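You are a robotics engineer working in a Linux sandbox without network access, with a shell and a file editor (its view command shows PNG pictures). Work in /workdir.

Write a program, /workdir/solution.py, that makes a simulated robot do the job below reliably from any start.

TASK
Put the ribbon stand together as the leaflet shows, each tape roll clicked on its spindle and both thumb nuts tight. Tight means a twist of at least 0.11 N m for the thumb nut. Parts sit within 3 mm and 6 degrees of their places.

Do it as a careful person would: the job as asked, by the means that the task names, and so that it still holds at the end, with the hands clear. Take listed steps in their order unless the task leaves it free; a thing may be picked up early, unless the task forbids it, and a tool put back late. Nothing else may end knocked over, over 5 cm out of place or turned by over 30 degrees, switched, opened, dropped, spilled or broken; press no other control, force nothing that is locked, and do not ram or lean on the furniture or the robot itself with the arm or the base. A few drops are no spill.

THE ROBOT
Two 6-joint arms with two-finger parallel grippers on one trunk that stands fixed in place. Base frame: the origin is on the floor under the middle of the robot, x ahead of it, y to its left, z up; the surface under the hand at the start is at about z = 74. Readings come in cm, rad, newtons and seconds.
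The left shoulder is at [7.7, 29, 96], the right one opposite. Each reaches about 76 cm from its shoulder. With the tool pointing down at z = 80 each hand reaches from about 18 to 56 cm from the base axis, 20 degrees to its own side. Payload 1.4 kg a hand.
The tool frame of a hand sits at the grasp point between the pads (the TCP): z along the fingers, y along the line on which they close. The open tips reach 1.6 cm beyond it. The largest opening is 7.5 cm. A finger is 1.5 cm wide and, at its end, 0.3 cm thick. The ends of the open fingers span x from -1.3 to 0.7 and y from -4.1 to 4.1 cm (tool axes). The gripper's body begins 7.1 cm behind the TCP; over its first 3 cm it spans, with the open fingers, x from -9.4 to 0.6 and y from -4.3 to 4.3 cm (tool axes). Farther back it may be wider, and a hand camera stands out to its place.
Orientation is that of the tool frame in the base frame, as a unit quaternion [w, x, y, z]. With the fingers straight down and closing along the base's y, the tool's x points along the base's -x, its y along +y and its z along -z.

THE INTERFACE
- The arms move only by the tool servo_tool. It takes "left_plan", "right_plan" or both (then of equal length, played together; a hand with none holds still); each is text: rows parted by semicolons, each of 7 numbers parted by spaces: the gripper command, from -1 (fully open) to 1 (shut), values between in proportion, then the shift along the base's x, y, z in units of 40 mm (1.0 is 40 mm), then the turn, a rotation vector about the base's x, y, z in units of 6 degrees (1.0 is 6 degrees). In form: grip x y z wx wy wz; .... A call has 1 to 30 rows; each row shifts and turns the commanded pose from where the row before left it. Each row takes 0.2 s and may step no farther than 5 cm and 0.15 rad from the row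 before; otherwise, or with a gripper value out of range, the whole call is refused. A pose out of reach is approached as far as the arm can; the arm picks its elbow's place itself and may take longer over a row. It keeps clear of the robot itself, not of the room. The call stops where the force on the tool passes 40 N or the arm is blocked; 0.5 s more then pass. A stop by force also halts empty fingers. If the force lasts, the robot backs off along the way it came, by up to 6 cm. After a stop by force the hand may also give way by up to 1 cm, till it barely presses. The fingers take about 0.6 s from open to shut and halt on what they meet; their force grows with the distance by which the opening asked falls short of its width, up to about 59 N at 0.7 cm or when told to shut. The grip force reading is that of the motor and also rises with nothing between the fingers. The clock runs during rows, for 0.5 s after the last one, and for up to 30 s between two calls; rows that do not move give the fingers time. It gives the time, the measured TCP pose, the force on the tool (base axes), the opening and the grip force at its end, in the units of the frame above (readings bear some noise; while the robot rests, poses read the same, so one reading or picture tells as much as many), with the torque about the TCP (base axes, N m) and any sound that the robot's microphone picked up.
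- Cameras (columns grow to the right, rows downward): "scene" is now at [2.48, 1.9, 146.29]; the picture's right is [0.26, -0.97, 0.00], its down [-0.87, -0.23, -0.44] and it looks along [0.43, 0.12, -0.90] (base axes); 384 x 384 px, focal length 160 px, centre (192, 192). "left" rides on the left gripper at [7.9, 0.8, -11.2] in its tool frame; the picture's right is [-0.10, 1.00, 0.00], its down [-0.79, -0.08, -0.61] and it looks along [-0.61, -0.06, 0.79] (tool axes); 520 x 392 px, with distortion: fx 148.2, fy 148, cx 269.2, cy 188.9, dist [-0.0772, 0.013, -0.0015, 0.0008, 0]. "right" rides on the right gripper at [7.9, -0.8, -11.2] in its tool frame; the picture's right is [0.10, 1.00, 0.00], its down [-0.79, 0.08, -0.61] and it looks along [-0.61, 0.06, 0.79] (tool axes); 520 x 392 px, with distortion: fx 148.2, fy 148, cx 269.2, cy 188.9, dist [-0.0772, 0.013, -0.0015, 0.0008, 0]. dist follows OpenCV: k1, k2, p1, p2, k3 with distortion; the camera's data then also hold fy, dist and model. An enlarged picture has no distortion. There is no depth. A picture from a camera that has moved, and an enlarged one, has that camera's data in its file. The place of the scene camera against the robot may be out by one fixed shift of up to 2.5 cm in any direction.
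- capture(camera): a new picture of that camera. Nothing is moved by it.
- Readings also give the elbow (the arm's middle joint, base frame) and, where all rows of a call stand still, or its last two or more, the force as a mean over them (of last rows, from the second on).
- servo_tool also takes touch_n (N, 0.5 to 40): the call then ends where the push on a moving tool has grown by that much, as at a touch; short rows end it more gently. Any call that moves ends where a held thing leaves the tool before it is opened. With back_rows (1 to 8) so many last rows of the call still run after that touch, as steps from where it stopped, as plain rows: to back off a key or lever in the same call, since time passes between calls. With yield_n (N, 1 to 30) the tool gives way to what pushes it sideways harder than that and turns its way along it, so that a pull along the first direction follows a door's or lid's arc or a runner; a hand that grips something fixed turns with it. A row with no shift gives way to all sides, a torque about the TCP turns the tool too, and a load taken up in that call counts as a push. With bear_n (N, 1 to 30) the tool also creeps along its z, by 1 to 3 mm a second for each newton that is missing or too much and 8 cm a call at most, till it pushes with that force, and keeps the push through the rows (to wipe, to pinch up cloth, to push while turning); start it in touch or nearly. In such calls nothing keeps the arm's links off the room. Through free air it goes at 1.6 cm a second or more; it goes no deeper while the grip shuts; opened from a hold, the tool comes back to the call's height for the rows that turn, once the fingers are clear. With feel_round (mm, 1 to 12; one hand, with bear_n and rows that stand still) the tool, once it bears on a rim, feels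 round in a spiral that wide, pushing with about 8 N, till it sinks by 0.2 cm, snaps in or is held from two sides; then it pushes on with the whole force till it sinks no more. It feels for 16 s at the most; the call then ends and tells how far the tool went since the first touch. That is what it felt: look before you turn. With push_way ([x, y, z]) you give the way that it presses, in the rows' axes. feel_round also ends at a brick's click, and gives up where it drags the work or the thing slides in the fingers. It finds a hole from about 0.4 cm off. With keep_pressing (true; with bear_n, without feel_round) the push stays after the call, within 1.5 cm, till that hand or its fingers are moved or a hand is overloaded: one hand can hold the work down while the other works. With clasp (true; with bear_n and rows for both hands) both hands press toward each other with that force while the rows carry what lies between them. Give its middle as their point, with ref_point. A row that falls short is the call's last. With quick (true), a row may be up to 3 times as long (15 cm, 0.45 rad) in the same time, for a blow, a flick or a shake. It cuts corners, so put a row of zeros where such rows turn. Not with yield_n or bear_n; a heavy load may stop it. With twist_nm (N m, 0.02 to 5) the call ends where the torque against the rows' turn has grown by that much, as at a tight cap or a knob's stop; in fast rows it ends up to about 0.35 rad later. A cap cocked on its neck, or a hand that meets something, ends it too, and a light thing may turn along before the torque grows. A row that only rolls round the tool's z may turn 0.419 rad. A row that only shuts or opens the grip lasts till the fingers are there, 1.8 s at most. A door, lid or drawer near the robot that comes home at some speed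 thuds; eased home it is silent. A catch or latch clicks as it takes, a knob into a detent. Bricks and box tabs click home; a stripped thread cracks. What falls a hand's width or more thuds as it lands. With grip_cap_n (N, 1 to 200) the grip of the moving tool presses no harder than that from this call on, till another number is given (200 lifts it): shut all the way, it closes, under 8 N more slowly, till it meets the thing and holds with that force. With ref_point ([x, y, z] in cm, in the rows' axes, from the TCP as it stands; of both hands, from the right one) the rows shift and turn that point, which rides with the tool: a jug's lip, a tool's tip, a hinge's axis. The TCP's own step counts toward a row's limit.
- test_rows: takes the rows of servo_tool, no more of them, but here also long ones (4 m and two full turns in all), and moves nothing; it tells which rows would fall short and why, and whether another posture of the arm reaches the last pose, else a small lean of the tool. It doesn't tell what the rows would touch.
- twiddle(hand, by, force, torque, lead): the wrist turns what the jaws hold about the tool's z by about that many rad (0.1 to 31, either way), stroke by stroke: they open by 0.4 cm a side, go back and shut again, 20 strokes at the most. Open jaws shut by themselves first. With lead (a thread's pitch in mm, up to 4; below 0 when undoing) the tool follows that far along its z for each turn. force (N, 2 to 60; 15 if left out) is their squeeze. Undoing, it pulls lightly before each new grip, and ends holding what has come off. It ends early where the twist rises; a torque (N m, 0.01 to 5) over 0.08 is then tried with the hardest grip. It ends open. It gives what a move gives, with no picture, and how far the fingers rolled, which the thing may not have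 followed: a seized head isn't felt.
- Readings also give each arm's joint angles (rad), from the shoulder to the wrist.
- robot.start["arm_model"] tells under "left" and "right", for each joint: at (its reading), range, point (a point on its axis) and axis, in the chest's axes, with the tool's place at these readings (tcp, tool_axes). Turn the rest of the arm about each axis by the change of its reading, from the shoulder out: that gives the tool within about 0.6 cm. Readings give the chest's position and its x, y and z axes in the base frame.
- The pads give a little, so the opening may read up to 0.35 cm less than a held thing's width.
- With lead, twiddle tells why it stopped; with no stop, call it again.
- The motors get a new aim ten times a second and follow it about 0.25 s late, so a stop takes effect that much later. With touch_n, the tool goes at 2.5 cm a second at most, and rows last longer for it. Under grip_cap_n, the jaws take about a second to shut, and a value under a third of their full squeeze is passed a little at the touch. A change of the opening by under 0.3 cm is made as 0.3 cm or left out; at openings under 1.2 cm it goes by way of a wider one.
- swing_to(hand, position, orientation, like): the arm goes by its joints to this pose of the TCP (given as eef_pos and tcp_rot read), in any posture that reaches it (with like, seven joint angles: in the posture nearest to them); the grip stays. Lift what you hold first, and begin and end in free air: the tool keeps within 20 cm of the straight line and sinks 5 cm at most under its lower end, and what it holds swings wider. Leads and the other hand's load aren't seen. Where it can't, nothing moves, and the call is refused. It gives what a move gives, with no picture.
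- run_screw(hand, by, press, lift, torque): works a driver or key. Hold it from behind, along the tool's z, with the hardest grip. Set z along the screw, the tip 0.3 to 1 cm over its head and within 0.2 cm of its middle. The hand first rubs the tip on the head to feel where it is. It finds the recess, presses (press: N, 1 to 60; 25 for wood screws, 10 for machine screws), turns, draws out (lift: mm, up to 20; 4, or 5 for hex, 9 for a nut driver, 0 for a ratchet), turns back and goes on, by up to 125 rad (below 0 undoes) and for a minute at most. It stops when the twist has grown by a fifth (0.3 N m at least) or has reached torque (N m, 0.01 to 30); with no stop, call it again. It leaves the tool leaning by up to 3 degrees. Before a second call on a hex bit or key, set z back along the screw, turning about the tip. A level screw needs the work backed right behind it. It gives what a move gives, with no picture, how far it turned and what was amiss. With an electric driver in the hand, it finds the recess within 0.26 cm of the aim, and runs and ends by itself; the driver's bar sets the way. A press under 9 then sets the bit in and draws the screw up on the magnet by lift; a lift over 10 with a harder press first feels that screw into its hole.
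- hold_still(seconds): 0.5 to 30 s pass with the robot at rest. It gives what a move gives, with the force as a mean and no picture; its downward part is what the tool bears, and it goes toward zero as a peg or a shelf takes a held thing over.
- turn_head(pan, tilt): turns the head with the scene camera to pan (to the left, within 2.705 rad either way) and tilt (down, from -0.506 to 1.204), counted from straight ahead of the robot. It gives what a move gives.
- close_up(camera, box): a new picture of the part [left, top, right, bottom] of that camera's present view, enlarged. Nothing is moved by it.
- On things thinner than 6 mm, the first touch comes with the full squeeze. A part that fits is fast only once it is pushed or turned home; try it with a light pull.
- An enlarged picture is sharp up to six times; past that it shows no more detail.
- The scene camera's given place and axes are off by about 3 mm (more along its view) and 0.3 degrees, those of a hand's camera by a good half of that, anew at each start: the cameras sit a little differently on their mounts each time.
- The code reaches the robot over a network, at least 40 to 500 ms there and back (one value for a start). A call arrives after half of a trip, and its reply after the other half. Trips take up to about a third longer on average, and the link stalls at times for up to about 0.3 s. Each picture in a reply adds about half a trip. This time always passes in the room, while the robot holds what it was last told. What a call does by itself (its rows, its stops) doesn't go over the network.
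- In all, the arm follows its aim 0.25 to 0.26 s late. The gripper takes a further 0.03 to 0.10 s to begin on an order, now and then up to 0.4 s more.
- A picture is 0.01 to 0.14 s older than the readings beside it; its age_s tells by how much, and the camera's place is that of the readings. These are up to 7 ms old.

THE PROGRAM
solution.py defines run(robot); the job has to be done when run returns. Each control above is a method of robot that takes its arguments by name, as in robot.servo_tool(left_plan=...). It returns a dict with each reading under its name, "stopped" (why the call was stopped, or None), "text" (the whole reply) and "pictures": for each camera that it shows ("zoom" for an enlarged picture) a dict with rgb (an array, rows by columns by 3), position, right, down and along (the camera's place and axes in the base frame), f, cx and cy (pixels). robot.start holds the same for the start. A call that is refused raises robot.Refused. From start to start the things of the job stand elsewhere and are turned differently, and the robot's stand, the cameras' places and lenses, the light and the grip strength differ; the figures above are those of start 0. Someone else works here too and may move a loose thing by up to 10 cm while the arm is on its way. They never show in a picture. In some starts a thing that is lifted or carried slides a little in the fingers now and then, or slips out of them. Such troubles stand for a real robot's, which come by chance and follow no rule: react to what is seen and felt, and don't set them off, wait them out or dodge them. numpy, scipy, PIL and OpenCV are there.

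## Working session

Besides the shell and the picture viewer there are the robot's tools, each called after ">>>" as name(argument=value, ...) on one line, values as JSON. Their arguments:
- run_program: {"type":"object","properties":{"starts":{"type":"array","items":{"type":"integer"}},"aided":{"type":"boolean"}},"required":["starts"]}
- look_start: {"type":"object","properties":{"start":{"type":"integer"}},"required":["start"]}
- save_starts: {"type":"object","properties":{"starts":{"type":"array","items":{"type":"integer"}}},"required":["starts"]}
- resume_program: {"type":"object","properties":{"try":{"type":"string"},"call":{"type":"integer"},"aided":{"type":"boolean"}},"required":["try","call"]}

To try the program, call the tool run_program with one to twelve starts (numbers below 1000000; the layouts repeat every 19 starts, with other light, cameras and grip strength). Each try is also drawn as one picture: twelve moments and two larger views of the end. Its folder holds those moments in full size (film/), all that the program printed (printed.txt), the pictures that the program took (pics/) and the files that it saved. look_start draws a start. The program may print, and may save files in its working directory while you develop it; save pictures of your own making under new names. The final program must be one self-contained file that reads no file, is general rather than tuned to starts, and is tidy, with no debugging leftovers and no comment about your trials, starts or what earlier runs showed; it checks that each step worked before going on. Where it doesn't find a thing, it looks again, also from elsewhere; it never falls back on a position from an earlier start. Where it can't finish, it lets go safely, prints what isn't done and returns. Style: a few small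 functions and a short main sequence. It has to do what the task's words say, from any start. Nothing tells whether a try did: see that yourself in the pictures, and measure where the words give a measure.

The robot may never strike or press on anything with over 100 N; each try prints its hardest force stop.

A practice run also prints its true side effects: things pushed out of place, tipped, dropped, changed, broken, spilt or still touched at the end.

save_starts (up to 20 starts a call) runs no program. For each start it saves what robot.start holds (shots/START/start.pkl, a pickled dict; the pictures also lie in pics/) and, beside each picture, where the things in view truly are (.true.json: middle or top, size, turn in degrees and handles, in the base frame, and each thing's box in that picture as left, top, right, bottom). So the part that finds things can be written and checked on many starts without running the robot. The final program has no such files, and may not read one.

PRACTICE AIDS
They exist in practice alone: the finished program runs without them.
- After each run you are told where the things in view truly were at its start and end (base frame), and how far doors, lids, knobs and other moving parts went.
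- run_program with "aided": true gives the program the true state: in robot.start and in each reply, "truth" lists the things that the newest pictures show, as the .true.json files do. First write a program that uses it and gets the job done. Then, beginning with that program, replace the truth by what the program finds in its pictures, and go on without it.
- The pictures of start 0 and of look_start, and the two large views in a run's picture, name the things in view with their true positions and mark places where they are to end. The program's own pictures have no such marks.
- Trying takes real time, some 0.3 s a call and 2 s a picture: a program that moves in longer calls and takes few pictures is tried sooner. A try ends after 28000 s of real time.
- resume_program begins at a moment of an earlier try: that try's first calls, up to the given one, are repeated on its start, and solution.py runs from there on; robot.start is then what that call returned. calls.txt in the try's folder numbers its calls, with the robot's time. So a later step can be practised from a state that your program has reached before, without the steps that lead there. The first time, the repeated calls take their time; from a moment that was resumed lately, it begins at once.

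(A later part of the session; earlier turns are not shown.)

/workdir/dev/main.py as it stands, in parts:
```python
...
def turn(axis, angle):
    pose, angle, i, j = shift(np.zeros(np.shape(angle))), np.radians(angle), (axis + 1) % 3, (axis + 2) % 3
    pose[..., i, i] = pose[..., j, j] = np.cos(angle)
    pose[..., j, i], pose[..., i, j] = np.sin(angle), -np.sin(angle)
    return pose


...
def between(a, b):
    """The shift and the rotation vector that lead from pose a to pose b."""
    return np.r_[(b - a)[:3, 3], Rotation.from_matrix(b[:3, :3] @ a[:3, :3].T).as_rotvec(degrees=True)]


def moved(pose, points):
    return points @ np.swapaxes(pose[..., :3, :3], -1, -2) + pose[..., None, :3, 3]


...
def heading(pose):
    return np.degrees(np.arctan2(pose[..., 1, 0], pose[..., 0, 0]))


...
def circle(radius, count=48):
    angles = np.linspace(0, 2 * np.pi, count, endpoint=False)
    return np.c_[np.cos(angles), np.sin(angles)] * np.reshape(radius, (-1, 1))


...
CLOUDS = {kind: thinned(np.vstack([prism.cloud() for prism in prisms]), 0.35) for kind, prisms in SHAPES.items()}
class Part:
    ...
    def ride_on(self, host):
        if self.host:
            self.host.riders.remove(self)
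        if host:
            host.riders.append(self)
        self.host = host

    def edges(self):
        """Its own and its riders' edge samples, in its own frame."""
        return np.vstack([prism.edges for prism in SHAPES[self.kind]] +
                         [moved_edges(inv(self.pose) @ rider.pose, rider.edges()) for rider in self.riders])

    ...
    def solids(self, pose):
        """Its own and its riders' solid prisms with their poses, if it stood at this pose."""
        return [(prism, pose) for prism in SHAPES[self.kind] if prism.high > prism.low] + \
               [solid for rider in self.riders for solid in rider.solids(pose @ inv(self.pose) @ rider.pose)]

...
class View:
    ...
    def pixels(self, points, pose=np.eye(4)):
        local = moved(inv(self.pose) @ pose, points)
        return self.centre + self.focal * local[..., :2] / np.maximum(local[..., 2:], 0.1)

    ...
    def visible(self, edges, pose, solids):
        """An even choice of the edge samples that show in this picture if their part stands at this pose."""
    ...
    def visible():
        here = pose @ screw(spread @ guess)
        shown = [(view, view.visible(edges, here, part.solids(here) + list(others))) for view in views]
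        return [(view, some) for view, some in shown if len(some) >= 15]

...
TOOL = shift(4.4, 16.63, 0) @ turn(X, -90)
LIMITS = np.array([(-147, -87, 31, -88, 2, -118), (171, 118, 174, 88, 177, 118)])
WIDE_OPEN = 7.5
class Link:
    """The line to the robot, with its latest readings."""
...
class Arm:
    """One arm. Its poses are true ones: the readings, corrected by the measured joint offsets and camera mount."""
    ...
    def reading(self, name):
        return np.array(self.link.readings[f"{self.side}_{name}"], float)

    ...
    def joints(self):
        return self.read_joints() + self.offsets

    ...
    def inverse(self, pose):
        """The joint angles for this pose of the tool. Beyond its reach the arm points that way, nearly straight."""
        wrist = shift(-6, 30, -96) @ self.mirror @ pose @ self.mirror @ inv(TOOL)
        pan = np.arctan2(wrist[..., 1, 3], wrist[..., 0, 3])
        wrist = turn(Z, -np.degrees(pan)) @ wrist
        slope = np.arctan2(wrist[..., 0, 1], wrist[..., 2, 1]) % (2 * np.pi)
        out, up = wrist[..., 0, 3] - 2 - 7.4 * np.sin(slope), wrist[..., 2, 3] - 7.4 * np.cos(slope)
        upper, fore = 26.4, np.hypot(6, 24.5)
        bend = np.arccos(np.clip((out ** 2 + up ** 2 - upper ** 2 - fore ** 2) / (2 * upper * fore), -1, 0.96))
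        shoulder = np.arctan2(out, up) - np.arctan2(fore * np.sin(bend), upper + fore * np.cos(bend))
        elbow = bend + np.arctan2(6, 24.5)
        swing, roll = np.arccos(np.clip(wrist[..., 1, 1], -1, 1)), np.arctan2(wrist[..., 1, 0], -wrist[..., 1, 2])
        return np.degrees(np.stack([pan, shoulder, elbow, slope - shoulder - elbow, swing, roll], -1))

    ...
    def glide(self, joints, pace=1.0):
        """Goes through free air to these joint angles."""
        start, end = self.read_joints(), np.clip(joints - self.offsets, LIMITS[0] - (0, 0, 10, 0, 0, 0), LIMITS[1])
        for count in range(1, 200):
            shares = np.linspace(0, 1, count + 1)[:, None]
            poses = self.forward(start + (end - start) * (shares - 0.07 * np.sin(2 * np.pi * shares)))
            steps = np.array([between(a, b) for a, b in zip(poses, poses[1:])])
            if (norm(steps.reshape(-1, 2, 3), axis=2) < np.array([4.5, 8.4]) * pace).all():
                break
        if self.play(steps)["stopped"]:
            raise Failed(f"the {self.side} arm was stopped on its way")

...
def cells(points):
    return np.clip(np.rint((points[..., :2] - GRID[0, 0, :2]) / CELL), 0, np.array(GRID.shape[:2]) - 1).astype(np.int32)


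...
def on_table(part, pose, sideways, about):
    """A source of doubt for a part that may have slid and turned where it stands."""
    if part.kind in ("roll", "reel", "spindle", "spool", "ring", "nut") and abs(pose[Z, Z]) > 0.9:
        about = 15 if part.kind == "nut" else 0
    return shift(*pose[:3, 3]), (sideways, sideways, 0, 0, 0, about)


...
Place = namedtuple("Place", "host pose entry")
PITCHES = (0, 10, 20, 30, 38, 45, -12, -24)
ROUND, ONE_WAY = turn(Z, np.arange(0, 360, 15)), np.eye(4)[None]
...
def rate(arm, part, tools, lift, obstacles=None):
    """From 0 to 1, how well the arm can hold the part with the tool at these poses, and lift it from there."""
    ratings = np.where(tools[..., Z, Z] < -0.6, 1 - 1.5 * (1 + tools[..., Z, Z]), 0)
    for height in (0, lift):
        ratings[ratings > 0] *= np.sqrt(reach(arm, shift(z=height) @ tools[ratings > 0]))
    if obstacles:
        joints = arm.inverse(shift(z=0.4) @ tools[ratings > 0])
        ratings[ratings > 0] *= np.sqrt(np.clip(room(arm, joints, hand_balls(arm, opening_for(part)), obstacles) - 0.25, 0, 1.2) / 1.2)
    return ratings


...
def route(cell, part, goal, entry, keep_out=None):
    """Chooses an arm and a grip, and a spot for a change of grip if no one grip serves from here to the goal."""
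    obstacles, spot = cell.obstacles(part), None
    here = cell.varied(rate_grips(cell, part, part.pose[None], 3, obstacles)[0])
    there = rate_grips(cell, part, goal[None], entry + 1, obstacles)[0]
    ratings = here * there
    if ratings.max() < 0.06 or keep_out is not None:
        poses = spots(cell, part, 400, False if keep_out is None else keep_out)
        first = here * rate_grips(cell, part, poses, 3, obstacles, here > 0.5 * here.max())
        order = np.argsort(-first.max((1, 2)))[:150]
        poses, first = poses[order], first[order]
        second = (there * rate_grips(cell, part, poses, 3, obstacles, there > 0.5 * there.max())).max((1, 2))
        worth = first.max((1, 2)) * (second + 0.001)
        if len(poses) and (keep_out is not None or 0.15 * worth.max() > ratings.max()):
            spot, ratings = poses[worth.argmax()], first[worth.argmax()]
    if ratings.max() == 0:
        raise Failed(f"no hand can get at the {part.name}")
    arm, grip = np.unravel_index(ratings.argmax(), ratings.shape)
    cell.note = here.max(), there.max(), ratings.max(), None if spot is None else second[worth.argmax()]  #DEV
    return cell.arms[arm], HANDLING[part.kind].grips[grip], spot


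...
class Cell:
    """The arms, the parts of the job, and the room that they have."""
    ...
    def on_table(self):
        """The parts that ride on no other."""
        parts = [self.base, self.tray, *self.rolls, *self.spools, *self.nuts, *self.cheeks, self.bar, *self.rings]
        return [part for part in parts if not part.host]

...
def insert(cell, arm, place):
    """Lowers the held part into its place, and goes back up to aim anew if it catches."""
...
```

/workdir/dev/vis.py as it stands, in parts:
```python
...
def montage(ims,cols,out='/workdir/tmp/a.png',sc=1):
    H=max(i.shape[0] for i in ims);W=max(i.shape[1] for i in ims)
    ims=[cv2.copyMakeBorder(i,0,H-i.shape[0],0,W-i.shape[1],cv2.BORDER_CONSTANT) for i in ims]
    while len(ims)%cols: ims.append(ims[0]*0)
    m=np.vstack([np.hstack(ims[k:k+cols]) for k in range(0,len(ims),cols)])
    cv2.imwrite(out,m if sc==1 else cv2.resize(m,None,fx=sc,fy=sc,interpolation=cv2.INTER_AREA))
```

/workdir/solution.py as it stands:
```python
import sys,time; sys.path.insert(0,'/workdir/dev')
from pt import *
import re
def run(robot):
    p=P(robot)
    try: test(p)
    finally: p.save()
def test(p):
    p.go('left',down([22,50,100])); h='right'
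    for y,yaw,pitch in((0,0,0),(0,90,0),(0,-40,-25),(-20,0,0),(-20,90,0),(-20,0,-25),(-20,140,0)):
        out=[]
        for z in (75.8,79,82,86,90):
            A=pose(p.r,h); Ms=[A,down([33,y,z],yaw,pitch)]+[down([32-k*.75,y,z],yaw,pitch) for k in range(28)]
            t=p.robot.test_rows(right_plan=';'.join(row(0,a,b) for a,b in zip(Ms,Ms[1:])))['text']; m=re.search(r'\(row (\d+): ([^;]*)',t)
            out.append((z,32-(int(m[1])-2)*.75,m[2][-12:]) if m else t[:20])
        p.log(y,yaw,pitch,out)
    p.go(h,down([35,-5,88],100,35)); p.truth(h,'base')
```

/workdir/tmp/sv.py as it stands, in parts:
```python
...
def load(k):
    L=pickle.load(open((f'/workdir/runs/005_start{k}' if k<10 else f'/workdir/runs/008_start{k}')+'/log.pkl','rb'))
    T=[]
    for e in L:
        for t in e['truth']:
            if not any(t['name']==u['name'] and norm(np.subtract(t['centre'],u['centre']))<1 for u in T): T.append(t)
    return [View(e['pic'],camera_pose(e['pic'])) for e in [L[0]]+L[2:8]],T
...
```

```bash
cd /workdir; python3 - <<'E'
def sub(p,*prs):
    p='dev/src/'+p; s=open(p).read()
    for a,b in zip(prs[::2],prs[1::2]):
        assert a in s,a; s=s.replace(a,b)
    open(p,'w').write(s)
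sub('3_robot.py','-87, 31,','-87, 25,','-1, 0.96))','-1, 0.983))','LIMITS[0] - (0, 0, 10, 0, 0, 0), LIMITS[1])','LIMITS[0] - (0, 0, 5, 0, 0, 0), LIMITS[1])')
sub('5_plan.py','38, 45, -12','38, 45, 50, 54, -12','< -0.6, 1','< -0.57, 1','< 0.06 or','< 0.12 or','0.15 * worth','0.7 * worth')
E
cat > dev/sub.py <<'E'
def sub(p,*prs):
    p='/workdir/dev/src/'+p; s=open(p).read()
    for a,b in zip(prs[::2],prs[1::2]):
        assert s.count(a)>=1,a; s=s.replace(a,b)
    open(p,'w').write(s)
E
cat > dev/debug.py <<'E'


# ================================================================ DEBUG HOOKS (never in the final file)
import os as _os, pickle as _pk, time as _tm, traceback as _tb
np.set_printoptions(precision=2, suppress=True, linewidth=200)
class _D: n=0; link=None; cell=None; f=None; fits=0; depth=0; step=0; skip=0; truth={}; quiet=False
def log(*a):
    t=_D.link.readings['t'] if _D.link else 0
    print(f'{_D.n:4d} {t:6.1f} '+'  '*_D.depth,*a,file=_D.f,flush=True)
_call=Link.call
def _c(self,name,**kw):
    _D.link=self; r=_call(self,name,**kw); _D.n+=1
    if r.get('stopped'): log('STOPPED',name,r['stopped'][:150])
    if r.get('heard'): log('HEARD',r['heard'])
    if 'short' in r.get('text','') or 'limit' in r.get('text',''): log('TEXT',[l for l in r['text'].split('\n') if ('short' in l or 'limit' in l) and 'truth' not in l][:2])
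    if r.get('truth') and name in('capture','close_up'): _D.truth=r['truth']
    return r
Link.call=_c
def _truth(part,pose):
    key={'reel':'roll','nut':'nut'}.get(part.kind,part.kind); c=moved(pose,CLOUDS['roll' if part.kind=='reel' else part.kind]); c=(c.min(0)+c.max(0))/2
    if part.kind in('cheek','base'): c=(pose@{'cheek':[-.9,0,1.95,1],'base':[0,0,4.3,1]}[part.kind])[:3]
    T=[t for t in _D.truth if key in t['name'] and (key!='base' or 'cheek' not in t['name'])]
    if not T: return ''
    t=min(T,key=lambda t:norm(t['centre']-c))
    return f"| true {t['centre']} y{t['yaw']:.0f} t{t['tilt']} err {c-t['centre']}" if norm(t['centre']-c)<6 else ''
_fit=fit
def fit(views,part,pose,spread,others=()):
    m,share=_fit(views,part,pose,spread,others)
    if views[0].pose[2,3]<130:
        _D.fits+=1; ims=[]
        for v in views:
            im=np.uint8(np.clip(v.rgb[...,::-1]*1.25,0,255)).copy(); e=v.visible(part.edges(),m,part.solids(m)+list(others))
            for u,w in v.pixels(e[:,0],m)-.5: cv2.circle(im,(int(u*4),int(w*4)),2,(0,255,0),-1,cv2.LINE_8,2)
            ims.append(im)
        cv2.putText(ims[0],f'{_D.fits} {part.name} {share:.2f}',(3,14),0,.5,(0,255,255),1); cv2.imwrite(f'ov/{_D.fits:04d}.jpg',np.hstack(ims))
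        _pk.dump(dict(views=[(cv2.imencode('.png',np.uint8(v.rgb))[1],v.pose,v.focal,v.centre) for v in views],part=_ps(part),pose=pose,spread=spread,m=m,share=share,truth=_D.truth,
            others=[(p.outline,p.low,p.high,p.frame,q) for p,q in others],arms=[(a.pose(),a.load is part) for a in _D.cell.arms]),open(f'ov/{_D.fits:04d}.pkl','wb'))
        log(f'fit#{_D.fits} {part.name} {share:.2f} d',between(pose,m),_truth(part,m))
    return m,share
def _ps(p): return (p.name,p.kind,p.pose,[_ps(r) for r in p.riders])
def _wrap(name,show=lambda a,r:'',owner=None,enter=True):
    f=getattr(owner,name) if owner else globals()[name]
    def g(*a,**k):
        if enter: log(name,*[getattr(x,'name',getattr(x,'side','')) for x in a])
        _D.depth+=1; n0=_D.n
        try: r=f(*a,**k)
        finally: _D.depth-=1
        s=show(a,r)
        if s: log(name,f'[{_D.n-n0}]',s)
        return r
    setattr(owner,name,g) if owner else globals().__setitem__(name,g)
def _at(arm):
    P=arm.pose(); return f"{P[:3,3]} yaw {heading(P@turn(Y,180)):.0f} tilt {np.degrees(np.arccos(min(1,-P[2,2]))):.0f} F{arm.reading('force')}"
_wrap('route',lambda a,r:f"{a[1].name} {r[0].side} spot {None if r[2] is None else r[2][:2,3]} {np.array(a[0].note[:3])} {a[0].note[3]}",enter=False)
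_wrap('pick',lambda a,r:f"{_at(a[1])} w {a[1].reading('grip_width')}")
for _n in('put_down','insert','carry_base','tighten','recover'): _wrap(_n)
_wrap('take_stock',lambda a,r:' '.join(f"{p.name}{p.pose[:2,3].round(1)}{'' if p.found else '?'}" for p in a[0].on_table())+f" yaw {heading(a[0].base.pose):.1f}")
_wrap('calibrate',lambda a,r:f"{[(x.offsets,between(np.eye(4),x.mount)) for x in a[0].arms]} head {between(np.eye(4),a[0].head_error)} base {a[0].base.pose[:2,3]} {heading(a[0].base.pose):.1f} res {abs(a[0].note).max(1)}")
_wrap('base_site',lambda a,r:f"{r[0][:2,3]} {heading(r[0]):.0f} {[p.name for p in r[2]]} cost {a[0].note:.1f}",enter=False)
_wrap('offset',lambda a,r:f"{a[1].name} {np.array(r)}",enter=False)
_wrap('press_on',lambda a,r:f"{r} {_at(a[0])}",enter=False)
_wrap('roll_tool',lambda a,r:f"{a[1]:.0f} {_at(a[0])} T{a[0].reading('ft_torque')} w{a[0].reading('grip_width')}" if a[1]>0 else '',enter=False)
_wrap('lower',lambda a,r:f"left {r:.2f} err {between(a[0].pose(),a[1])} F{a[0].reading('force')}",owner=Arm,enter=False)
_wrap('cross',lambda a,r:f"{a[1].side} err {between(a[1].pose(),a[2])} q {a[1].joints().round()}",enter=False)
def _parts(c): return [c.base,c.tray,*c.rolls,*c.spools,*c.nuts,*c.cheeks,c.bar,*c.rings,*c.spindles]
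def _save(c):
    _pk.dump(dict(n=_D.n,step=_D.step,arms=[(a.offsets,a.mount,a.opening) for a in c.arms],rest=(c.head_error,c.fixed,c.table),
        parts=[(p.kind,p.pose,p.found,p.host and p.host.name) for p in _parts(c)]),open(f'st/{_D.n}.pkl','wb'))
def _load(c,path):
    s=_pk.load(open(path,'rb')); _D.skip=s['step']; _D.n=s['n']; c.head_error,c.fixed,c.table=s['rest']; N={p.name:p for p in _parts(c)}
    for a,v in zip(c.arms,s['arms']): a.offsets,a.mount,a.opening=v
    for p,(k,pose,f,h) in zip(_parts(c),s['parts']): p.kind,p.pose,p.found=k,pose,f; p.ride_on(N.get(h))
_persist=persist
class _Stop(Exception): pass
def persist(cell,step,*a):
    if _D.cell is None:
        _D.cell=cell
        if RESUME:
            _load(cell,RESUME)
            if 'pictures' in cell.link.robot.start: pass
    _D.step+=1
    if _D.step<_D.skip: return
    if STEPS and _D.step>STEPS: raise _Stop()
    _save(cell); log('=====',_D.step,step.__name__,*[getattr(x,'name','') for x in a],'real %.0f'%(_tm.time()-_D.t0))
    return _persist(cell,step,*a)
_run=run
def run(robot):
    _D.f=open('out.txt','w'); _D.t0=_tm.time(); _os.makedirs('ov',exist_ok=True); _os.makedirs('st',exist_ok=True)
    if RESUME:
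        s=_pk.load(open(_os.path.dirname(RESUME)+'/start.pkl','rb')); robot.start['pictures']=s['pictures']; eyes=s['eyes']; init=Arm.__init__
        def _i(self,link,side): init(self,link,side); self.eye=eyes[side]
        Arm.__init__=_i
    c=Cell(robot); _pk.dump(dict(pictures=robot.start['pictures'],eyes={a.side:a.eye for a in c.arms}),open('st/start.pkl','wb'))
    try: _run(robot)
    except _Stop: pass
    except Exception: log('CRASH',_tb.format_exc()); print('CRASH')
    log('END real %.0f'%(_tm.time()-_D.t0))
E
cat > dev/build.sh <<'E'
#!/bin/sh
# build.sh [steps [resume.pkl]] -> dev/main.py, and solution.py with debug hooks
cd /workdir; cat dev/src/*.py > dev/main.py
{ cat dev/main.py dev/debug.py; echo "STEPS=${1:-0}; RESUME='${2:+/workdir/runs/$2}'"; } > solution.py
E
cat > tmp/ov.py <<'E'
import sys,cv2,glob; sys.path.insert(0,'/workdir/dev'); from vis import montage
# ov.py RUN cols scale n n-m ...
d=glob.glob(f'/workdir/runs/{sys.argv[1]}*')[0]; ims=[]
for a in sys.argv[4:]:
    first=a.endswith('a'); a=a.rstrip('a'); lo,_,hi=a.partition('-')
    for n in range(int(lo),int(hi or lo)+1):
        im=cv2.imread(f'{d}/ov/{n:04d}.jpg'); ims+=[im[:,k:k+520] for k in range(0,520 if first else im.shape[1],520)]
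montage(ims,int(sys.argv[2]),sc=float(sys.argv[3]))
E
sh dev/build.sh 7; cd tmp; python3 t5.py 4 2
```

```text
4 base [55.59 12.5 ] -91 -> [38.  10.5] -81 ['red roll', 'nut 2'] cost 4.6 (array([0.98]), array([0.76])) 2s
    red roll:l0~(0.58) nut 2:l0~(0.50) carry 0.83 che1:r45(0.30) che2:r30(0.31) che3:r30(0.41) bar1:r20(0.53) redl:l20(0.49)|l45~(0.22)l0(0.72) grel:l50(0.11)|l45~(0.25)l0(0.72) pinl:l50(0.08) goll:l30(0.49) rin1:l0(0.54) rin2:r0(0.54) purl:l0(0.84) teal:l38(0.34) nut1:l0(0.71) nut2:l0(0.71) 16s
2 base [53.6  4.8] -47 -> [40.  16.5] 13 ['nut 2'] cost 4.1 (array([0.99]), array([0.08])) 2s
    nut 2:l0~(0.50) carry 0.42 che1:r10(0.85) che2:r20(0.44) che3:r30(0.41) bar1:r10(0.62) redl:r0(0.69)|l45~(0.22)l0(0.72) grel:r0(0.71)|r45~(0.25)l0(0.72) pinl:l0(0.74) goll:l0(0.79) rin1:l0(0.44) rin2:l30(0.25) purl:l45(0.24) teal:l0(0.84) nut1:l0(0.71) nut2:l0(0.71) 10s
```

>>> run_program(starts=[1], aided=true)

```text
start 1: the program ran to its end; ended at 188 s after 180 calls; force stops 0; side effects: none; picture: runs/029_start1/film.png
truly, at the start (base frame, cm): ribbon stand base middle [39.5, -0.5, 78.3], turned -92.0 degrees; stand cheek middle [49.0, -20.7, 77.7], turned -94.0 degrees; stand cheek middle [48.7, -24.8, 77.7], turned -94.0 degrees; stand cheek middle [48.3, -29.0, 77.7], turned -94.0 degrees; tear bar middle [40.0, -25.2, 76.5], turned -94.0 degrees; tape spindle middle [35.5, -20.8, 77.0], turned -94.0 degrees; tape spindle middle [35.0, -28.3, 77.0], turned -94.0 degrees; pink ribbon spool middle [24.7, 20.1, 75.1], turned -43.0 degrees; gold ribbon spool middle [53.8, 17.6, 75.1], turned -79.0 degrees; purple ribbon spool middle [41.9, 23.0, 75.1], turned -143.0 degrees; teal ribbon spool middle [41.4, 32.5, 75.1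], turned 16.0 degrees; spacer ring middle [29.5, -20.4, 77.0], turned -94.0 degrees; spacer ring middle [29.0, -27.9, 77.0], turned -94.0 degrees; red tape roll middle [26.9, 8.4, 74.9], turned -87.0 degrees; green tape roll middle [26.4, -8.9, 74.9], turned -110.0 degrees; thumb nut middle [55.1, 9.7, 74.9], turned 99.0 degrees
truly, at the end (base frame, cm): ribbon stand base middle [39.5, -0.5, 78.3], turned -92.0 degrees; stand cheek middle [39.6, 10.7, 78.1], turned -93.0 degrees; stand cheek middle [39.4, 7.1, 78.1], turned -93.0 degrees; stand cheek middle [39.2, 3.5, 78.1], turned -93.0 degrees; tear bar middle [34.8, 7.3, 80.0], turned -93.0 degrees; tape spindle middle [35.5, -20.8, 77.0], turned -94.0 degrees; tape spindle middle [35.0, -28.3, 77.0], turned -94.0 degrees; pink ribbon spool middle [24.7, 20.1, 75.1], turned -43.0 degrees; gold ribbon spool middle [53.8, 17.6, 75.1], turned -79.0 degrees; purple ribbon spool middle [41.9, 23.0, 75.1], turned -143.0 degrees; teal ribbon spool middle [41.4, 32.5, 75.1], turned 16.0 degrees; spacer ring middle [29.5, -20.4, 77.0], turned -94.0 degrees; spacer ring middle [29.0, -27.9, 77.0], turned -94.0 degrees; red tape roll middle [26.9, 8.4, 74.9], turned -87.0 degrees; green tape roll middle [26.4, -8.9, 74.9], turned -110.0 degrees; thumb nut middle [55.1, 9.7, 74.9], turned 99.0 degrees
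```

```bash
cd /workdir; ls runs | tail -3; cut -c1-210 runs/029_start1/out.txt
```

```text
027_start6
028_start6
029_start1
   0    0.0  ===== 1 g real 0
   0    0.0  calibrate 
   2    4.7    cross [1] left err [-0.17 -0.17 -0.11 -0.34 -0.34 -0.11] q [-44.   4.  96.  80.  90. -44.]
   3    7.5    cross [1] right err [ 0.12 -0.22 -0.13  0.23 -0.23  0.  ] q [-44.   3.  97.  80.  90. -44.]
  12   14.4    cross [2] left err [-0.09  0.1   0.2   0.13 -0.03  0.12] q [ 13.  43.  60.  65.  70. -59.]
  13   14.4    fit#1 base 0.83 d [-0.56 -0.35 -0.5   2.18  0.97 -0.23] | true [39.5, -0.5, 78.3] y-92 t0 err [-0.24  0.46 -0.51]
  15   17.7    cross [2] left err [-0.13  0.15 -0.05  0.17 -0.01  0.35] q [ 40.  59.  33.  81.  82. -50.]
  16   17.7    fit#2 base 0.96 d [ 0.05 -0.05  0.13  0.06 -0.71  0.15] | true [39.5, -0.5, 78.3] y-92 t0 err [ 0.52 -0.32  0.13]
  17   20.7    cross [1] left err [-0.27 -0.09  0.26 -0.58 -0.77 -0.14] q [ 10.   3. 124.  28.  75. -30.]
  18   20.7    fit#3 base 0.81 d [ 0.07 -0.05 -0.2  -0.04  1.05  0.21] | true [39.5, -0.5, 78.3] y-92 t0 err [ 0.45 -0.5  -0.2 ]
  19   23.1    cross [1] left err [ 0.24 -0.09  0.09  0.7   0.14  0.11] q [ 53.  -9. 133.  26. 102.  20.]
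  20   23.1    fit#4 base 0.85 d [-0.09 -0.3  -0.02 -0.21  0.76 -0.11] | true [39.5, -0.5, 78.3] y-92 t0 err [ 0.36 -0.87 -0.02]
  21   25.9    cross [1] left err [ 0.18 -0.14 -0.21  0.05 -0.26 -0.08] q [ 69.  53.  46.  77. 111.  77.]
  22   25.9    fit#5 base 0.85 d [ 0.05  0.05  0.16 -0.07  0.32 -0.15] | true [39.5, -0.5, 78.3] y-92 t0 err [ 0.42 -0.59  0.16]
  23   32.7    cross [1] left err [-0.43  0.28  0.11 -0.38 -0.15 -0.22] q [-43.   3.  97.  80.  90. -43.]
  24   37.2    cross [1] right err [-0.08  0.57  0.21  0.17 -0.19  0.2 ] q [ 17.  57.  40.  79.  62. -81.]
  25   37.2    fit#6 base 0.87 d [-0.86 -0.11 -0.2  -1.53  1.6   1.15] | true [39.5, -0.5, 78.3] y-92 t0 err [-0.39 -0.64 -0.21]
  26   39.9    cross [1] right err [-0.16 -0.41 -0.15 -0.22  0.17 -0.67] q [  7.  12. 111.  35.  64. -48.]
  27   39.9    fit#7 base 0.81 d [ 0.03  0.1  -0.29 -0.06  0.47 -0.47] | true [39.5, -0.5, 78.3] y-92 t0 err [ 0.83 -0.1  -0.29]
  28   42.7    cross [1] right err [-0.03  0.04 -0.12 -0.65  0.29  0.37] q [ 35. -14. 135.  38.  72. -40.]
  29   42.7    fit#8 base 0.81 d [-0.12  0.22 -0.05 -0.1   0.6   0.01] | true [39.5, -0.5, 78.3] y-92 t0 err [ 0.85  0.22 -0.05]
  30   47.5    cross [1] right err [ 0.24 -0.02  0.06 -0.57 -0.46 -0.33] q [21. 34. 76. 71. 89. 31.]
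  31   47.5    fit#9 base 0.86 d [-0.26  0.13  0.34 -0.88  0.56 -0.41] | true [39.5, -0.5, 78.3] y-92 t0 err [0.71 0.21 0.34]
  33   52.0    cross [2] right err [-0.08 -0.    0.12  0.17  0.02  0.39] q [ 64.  58.  34.  81. 115.  72.]
  34   52.0    fit#10 base 0.80 d [-0.1   0.43  0.52 -0.38  0.27 -0.4 ] | true [39.5, -0.5, 78.3] y-92 t0 err [0.9  0.55 0.52]
  34   52.0  calibrate [34] [(array([-1.19,  0.6 , -0.66, -1.01, -2.  , -0.77]), array([ 0.15, -0.04, -0.01, -0.26, -0.  , -0.02])), (array([-0.21, -0.02, -0.32, -2.12, -0.75, -0.03]), array([-0.1 ,  0.04,  0.0
  34   52.0  ===== 2 g real 40
  34   52.0  take_stock 
  35   58.8    cross [1] right err [-0.28 -0.17  0.19  0.36  0.23 -0.5 ] q [-44.   3.  98.  79.  90. -44.]
  42   58.8  take_stock [8] base[40.5 -0.3] tray[ 42.2 -25.3] red roll[27.9  8.6] green roll[27.4 -8.8] pink spool[25.6 20.4] gold spool[54.8 17.8] purple spool[42.9 23.3] teal spool[42.5 32.8] nut 1[56.1  9.8]
  42   58.8  ===== 3 site_base  real 47
  42   58.8  base_site [0] [40.53 -0.34] -92 [] cost 0.1
  42   58.8  ===== 4 install cheek 1  real 49
  42   58.8  route [0] cheek 1 right spot None [0.89 1.   0.67] None
  42   58.8  pick  right cheek 1 
  43   66.9    cross [1] right err [ 0.1  -0.11 -0.08 -0.49  0.19 -0.4 ] q [12. 37. 86. 37. 95. 16.]
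  44   66.9    fit#11 cheek 1 0.83 d [0.15 0.17 0.01 0.11 0.23 0.05] | true [49.0, -20.7, 77.7] y-94 t0 err [1.12 0.29 0.06]
  47   69.8    lower [3] left -0.00 err [-0.03  0.13  0.   -0.23  0.18  0.03] F[0.  0.3 1.3]
  48   69.8    fit#12 cheek 1 0.90 d [ 0.06 -0.08 -0.12 -0.13 -0.3  -0.03] | true [49.0, -20.7, 77.7] y-94 t0 err [ 1.17  0.22 -0.07]
  50   71.5    lower [2] left 0.02 err [ 0.13  0.16 -0.02  0.06 -0.14  0.21] F[-4.4 -1.2  1.4]
  51   72.5  pick [9] [ 51.05 -20.62  79.19] yaw -5 tilt 20 F[-1.2 -0.1  1.3] w 0.94
  51   72.5  insert  right 
  55   79.0    cross [3] right err [-0.31 -0.04 -0.59 -0.5   0.35  0.28] q [ 50.  67.  33.  67. 106.  51.]
  57   79.0    fit#13 cheek 1 0.82 d [-0.23 -0.02  0.1  -0.05  0.62  0.17] | true [39.7, 10.4, 82.0] y-93 t0 err [1.01 0.5  0.25]
  57   79.0    fit#14 base 0.91 d [0.03 0.32 0.13 0.09 0.17 0.02] | true [39.5, -0.5, 78.3] y-92 t0 err [1.07 0.48 0.13]
  61   82.5    lower [4] left -0.03 err [ 0.02 -0.11  0.03 -0.09 -0.02 -0.05] F[-0.5 -1.5  0.6]
  62   82.5    fit#15 cheek 1 0.85 d [ 0.02 -0.07  0.03 -0.01  0.02 -0.15] | true [39.6, 10.8, 79.9] y-93 t0 err [1.04 0.44 0.15]
  62   82.5    fit#16 base 0.87 d [ 0.04 -0.1  -0.07  0.02 -0.06 -0.07] | true [39.5, -0.5, 78.3] y-92 t0 err [1.1  0.38 0.06]
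  66   86.1    lower [4] left -0.13 err [-0.03  0.06  0.13  0.14 -0.09  0.19] F[-4.6 -5.7 -1. ]
  69   88.7    lower [3] left 0.99 err [ 0.08  0.01 -0.99 -0.4   0.04 -0.03] F[-1.5 -2.5 -0.3]
  73   91.1    fit#17 base 0.86 d [ 0.1   0.01  0.11  0.06  0.21 -0.01] | true [39.5, -0.5, 78.3] y-92 t0 err [1.21 0.39 0.11]
  73   91.1    fit#18 cheek 1 0.88 d [ 0.03  0.05  0.04  0.36 -0.46 -0.19] | true [39.6, 10.7, 78.1] y-93 t0 err [1.21 0.44 0.2 ]
  73   91.1  offset [2] cheek 1 [0.05 0.62]
  73   91.1  ===== 5 install cheek 2  real 82
  73   91.1  route [0] cheek 2 right spot None [0.89 0.55 0.44] None
  73   91.1  pick  right cheek 2 
  75   96.2    cross [2] right err [-0.1  -0.28 -0.45  0.17  0.03  0.17] q [ 7. 36. 88. 37. 94. 11.]
  76   96.2    fit#19 cheek 2 0.89 d [ 0.17  0.03  0.01 -0.09  0.19  0.05] | true [48.7, -24.8, 77.7] y-94 t0 err [1.11 0.08 0.06]
  79   99.1    lower [3] left -0.14 err [-0.01  0.06  0.14 -0.07 -0.01 -0.16] F[ 0.3 -1.1  1.5]
  80   99.1    fit#20 cheek 2 0.85 d [ 0.05  0.05 -0.07  0.02 -0.33 -0.07] | true [48.7, -24.8, 77.7] y-94 t0 err [ 1.15  0.13 -0.01]
  82  100.9    lower [2] left 0.07 err [ 0.04  0.01 -0.07 -0.23 -0.2   0.09] F[-0.9 -0.6  0.3]
  83  101.8  pick [10] [ 50.78 -24.78  79.21] yaw -5 tilt 20 F[ 0.2 -1.2  1.8] w 0.94
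  83  101.8  insert  right 
  87  108.0    cross [3] right err [-0.06 -0.03 -0.32 -0.15  0.51  0.22] q [ 48.  55.  56.  55. 105.  49.]
  89  108.0    fit#21 cheek 2 0.84 d [-0.19  0.13  0.13 -0.    0.59  0.18] | true [39.4, 7.2, 81.8] y-93 t0 err [1.03 0.46 0.2 ]
  89  108.0    fit#22 base 0.83 d [-0.09  0.03  0.17  0.11  0.51  0.03] | true [39.5, -0.5, 78.3] y-92 t0 err [1.04 0.4  0.17]
  92  110.8    lower [3] left 0.03 err [-0.1   0.03 -0.03 -0.17  0.09  0.16] F[-0.4  1.4 -0.1]
  93  110.8    fit#23 cheek 2 0.85 d [-0.03 -0.01  0.   -0.15  0.22  0.01] | true [39.4, 7.2, 79.9] y-93 t0 err [1.15 0.29 0.22]
  93  110.8    fit#24 base 0.84 d [ 0.08 -0.1  -0.    0.   -0.05 -0.27] | true [39.5, -0.5, 78.3] y-92 t0 err [1.11 0.3  0.16]
  98  115.0    lower [5] left -0.27 err [ 0.01  0.04  0.27 -0.23  0.17 -0.15] F[0.8 0.4 0. ]
 102  118.4    lower [4] left 0.67 err [ 0.1  -0.   -0.76 -0.58  0.31 -0.1 ] F[-4.1 -3.9  0.9]
 106  120.8    fit#25 base 0.85 d [0.04 0.04 0.17 0.08 0.38 0.17] | true [39.5, -0.5, 78.3] y-92 t0 err [1.14 0.35 0.17]
 106  120.8    fit#26 cheek 2 0.86 d [ 0.09  0.01 -0.06  0.22 -0.64  0.01] | true [39.4, 7.1, 78.1] y-92 t0 err [1.25 0.36 0.16]
 106  120.8  offset [2] cheek 2 [0.1  0.67]
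 106  120.8  ===== 6 install cheek 3  real 113
 106  120.8  route [0] cheek 3 right spot None [1.   0.55 0.52] None
 106  120.8  pick  right cheek 3 
 109  126.4    cross [3] right err [-0.1   0.04 -0.81  0.14  1.02  0.21] q [ 1. 42. 75. 52. 91.  6.]
 110  126.4    fit#27 cheek 3 0.80 d [ 0.13  0.04 -0.02 -0.24  0.2   0.09] | true [48.3, -29.0, 77.7] y-94 t0 err [1.15 0.11 0.03]
 114  130.1    lower [4] left -0.16 err [ 0.23  0.07  0.16 -0.24 -0.27 -0.05] F[-2.3 -0.1  0.5]
 115  130.1    fit#28 cheek 3 0.87 d [ 0.02  0.04 -0.02  0.1  -0.2   0.02] | true [48.3, -29.0, 77.7] y-94 t0 err [1.16 0.14 0.01]
 118  132.6    lower [3] left -0.01 err [0.13 0.01 0.01 0.22 0.09 0.  ] F[-4.2 -0.9  1.3]
 119  133.6  pick [13] [ 50.48 -28.93  79.28] yaw -4 tilt 10 F[ 0.4 -0.6  0.9] w 0.94
 119  133.6  insert  right 
 123  139.9    cross [3] right err [-0.15 -0.   -0.21 -0.02  0.45 -0.01] q [42. 56. 54. 62. 98. 45.]
 125  139.9    fit#29 cheek 3 0.85 d [-0.14  0.08  0.07 -0.5   0.73 -0.06] | true [39.3, 3.6, 81.7] y-93 t1 err [1.12 0.32 0.14]
 125  139.9    fit#30 base 0.83 d [0.08 0.07 0.06 0.37 0.1  0.22] | true [39.5, -0.5, 78.3] y-92 t0 err [1.16 0.35 0.06]
 128  142.7    lower [3] left 0.04 err [ 0.18  0.13 -0.04  0.51 -0.17  0.23] F[-1.9 -0.9 -2. ]
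 129  142.7    fit#31 cheek 3 0.87 d [-0.    0.03 -0.04  0.   -0.04  0.04] | true [39.1, 3.4, 79.9] y-93 t0 err [1.15 0.36 0.09]
 129  142.7    fit#32 base 0.79 d [-0.06  0.04  0.02  0.02  0.1   0.03] | true [39.5, -0.5, 78.3] y-92 t0 err [1.11 0.39 0.08]
 137  149.5    lower [8] left -0.41 err [-0.02  0.11  0.41  0.08 -0.24  0.05] F[-1.2  1.2 -0.4]
 140  151.9    lower [3] left 0.75 err [ 0.07 -0.01 -0.8   0.09 -0.14 -0.06] F[2.1 2.3 3. ]
 144  154.7    fit#33 base 0.79 d [-0.01  0.07  0.08  0.41  0.2   0.17] | true [39.5, -0.5, 78.3] y-92 t0 err [1.1  0.46 0.08]
 144  154.7    fit#34 cheek 3 0.85 d [ 0.02 -0.04 -0.01 -0.12 -0.28 -0.2 ] | true [39.3, 3.5, 78.1] y-93 t0 err [1.08 0.44 0.15]
 144  154.7  offset [2] cheek 3 [0.04 0.36]
 144  154.7  ===== 7 install bar 1  real 149
 144  154.7  route [0] bar 1 right spot None [0.99 0.66 0.62] None
 144  154.7  pick  right bar 1 
 147  160.7    cross [3] right err [-0.17 -0.17 -0.48  0.01  0.54  0.06] q [  8.  24. 108.  46.  80. -78.]
 148  160.7    fit#35 bar 1 0.94 d [-0.02 -0.25  0.19 -0.65  0.76  0.13] | true [40.0, -25.2, 76.5] y-94 t0 err [ 0.99 -0.13  0.19]
 151  163.8    lower [3] left -0.20 err [ 0.39  0.1   0.2   0.04 -0.73  0.04] F[0.3 0.3 0.1]
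 152  163.8    fit#36 bar 1 0.92 d [ 0.04 -0.05  0.03 -0.12 -0.05  0.2 ] | true [40.0, -25.2, 76.5] y-94 t0 err [ 1.03 -0.17  0.22]
 156  167.1    lower [4] left 0.05 err [-0.06 -0.02 -0.05  0.03  0.13 -0.1 ] F[ 0.3 -0.9 -0.3]
 157  168.1  pick [13] [ 40.94 -27.23  78.7 ] yaw 86 tilt 9 F[-0.7  0.1  1. ] w 0.49
 157  168.1  insert  right 
 161  174.2    cross [3] right err [ 0.09 -0.08 -0.53 -0.22  0.22  0.17] q [ 52.  48.  62.  62.  84. -35.]
 163  174.2    fit#37 bar 1 0.60 d [-0.18  0.33 -0.16  1.53  2.68  1.27] | true [34.8, 7.8, 84.3] y-93 t1 err [0.85 0.31 0.27]
 163  174.2    fit#38 base 0.74 d [-0.1   0.03 -0.02  0.75  0.45  0.07] | true [39.5, -0.5, 78.3] y-92 t0 err [ 1.03  0.4  -0.02]
 165  176.2    lower [2] left -0.07 err [-0.06  0.06  0.07 -0.01 -0.36 -0.02] F[1.  0.8 0.2]
 166  176.2    fit#39 bar 1 0.68 d [-0.02  0.06 -0.08 -0.11 -0.89  0.01] | true [34.9, 7.4, 82.4] y-94 t2 err [0.87 0.28 0.12]
 166  176.2    fit#40 base 0.67 d [ 0.01 -0.01 -0.    0.02 -0.04  0.03] | true [39.5, -0.5, 78.3] y-92 t0 err [ 1.04  0.39 -0.03]
 171  180.3    lower [5] left 0.08 err [-0.06  0.01 -0.08 -0.06 -0.29 -0.08] F[-1.2 -3.1  0.4]
 176  184.7    lower [5] left 0.87 err [ 0.02 -0.   -1.1  -0.36  0.22 -0.21] F[-3.1 -3.8  1.3]
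 180  187.9    fit#41 base 0.75 d [ 0.04 -0.09  0.05  0.69  0.42 -0.47] | true [39.5, -0.5, 78.3] y-92 t0 err [1.09 0.31 0.05]
 180  187.9    fit#42 bar 1 0.83 d [ 0.09 -0.02  0.14  0.16 -1.3  -0.29] | true [34.8, 7.3, 80.0] y-93 t0 err [1.14 0.31 0.27]
 180  187.9  offset [2] bar 1 [0.15 1.34]
 180  187.9  END real 180
```

```bash
cd /workdir && wc -l dev/src/*.py dev/debug.py && cat dev/build.sh
```

```text
  196 dev/src/1_geometry.py
  119 dev/src/2_vision.py
  150 dev/src/3_robot.py
  109 dev/src/4_survey.py
  145 dev/src/5_plan.py
  148 dev/src/6_cell.py
  302 dev/src/7_skills.py
   67 dev/src/8_main.py
   97 dev/debug.py
 1333 total
#!/bin/sh
# build.sh [steps [resume.pkl]] -> dev/main.py, and solution.py with debug hooks
cd /workdir; cat dev/src/*.py > dev/main.py
{ cat dev/main.py dev/debug.py; echo "STEPS=${1:-0}; RESUME='${2:+/workdir/runs/$2}'"; } > solution.py
```

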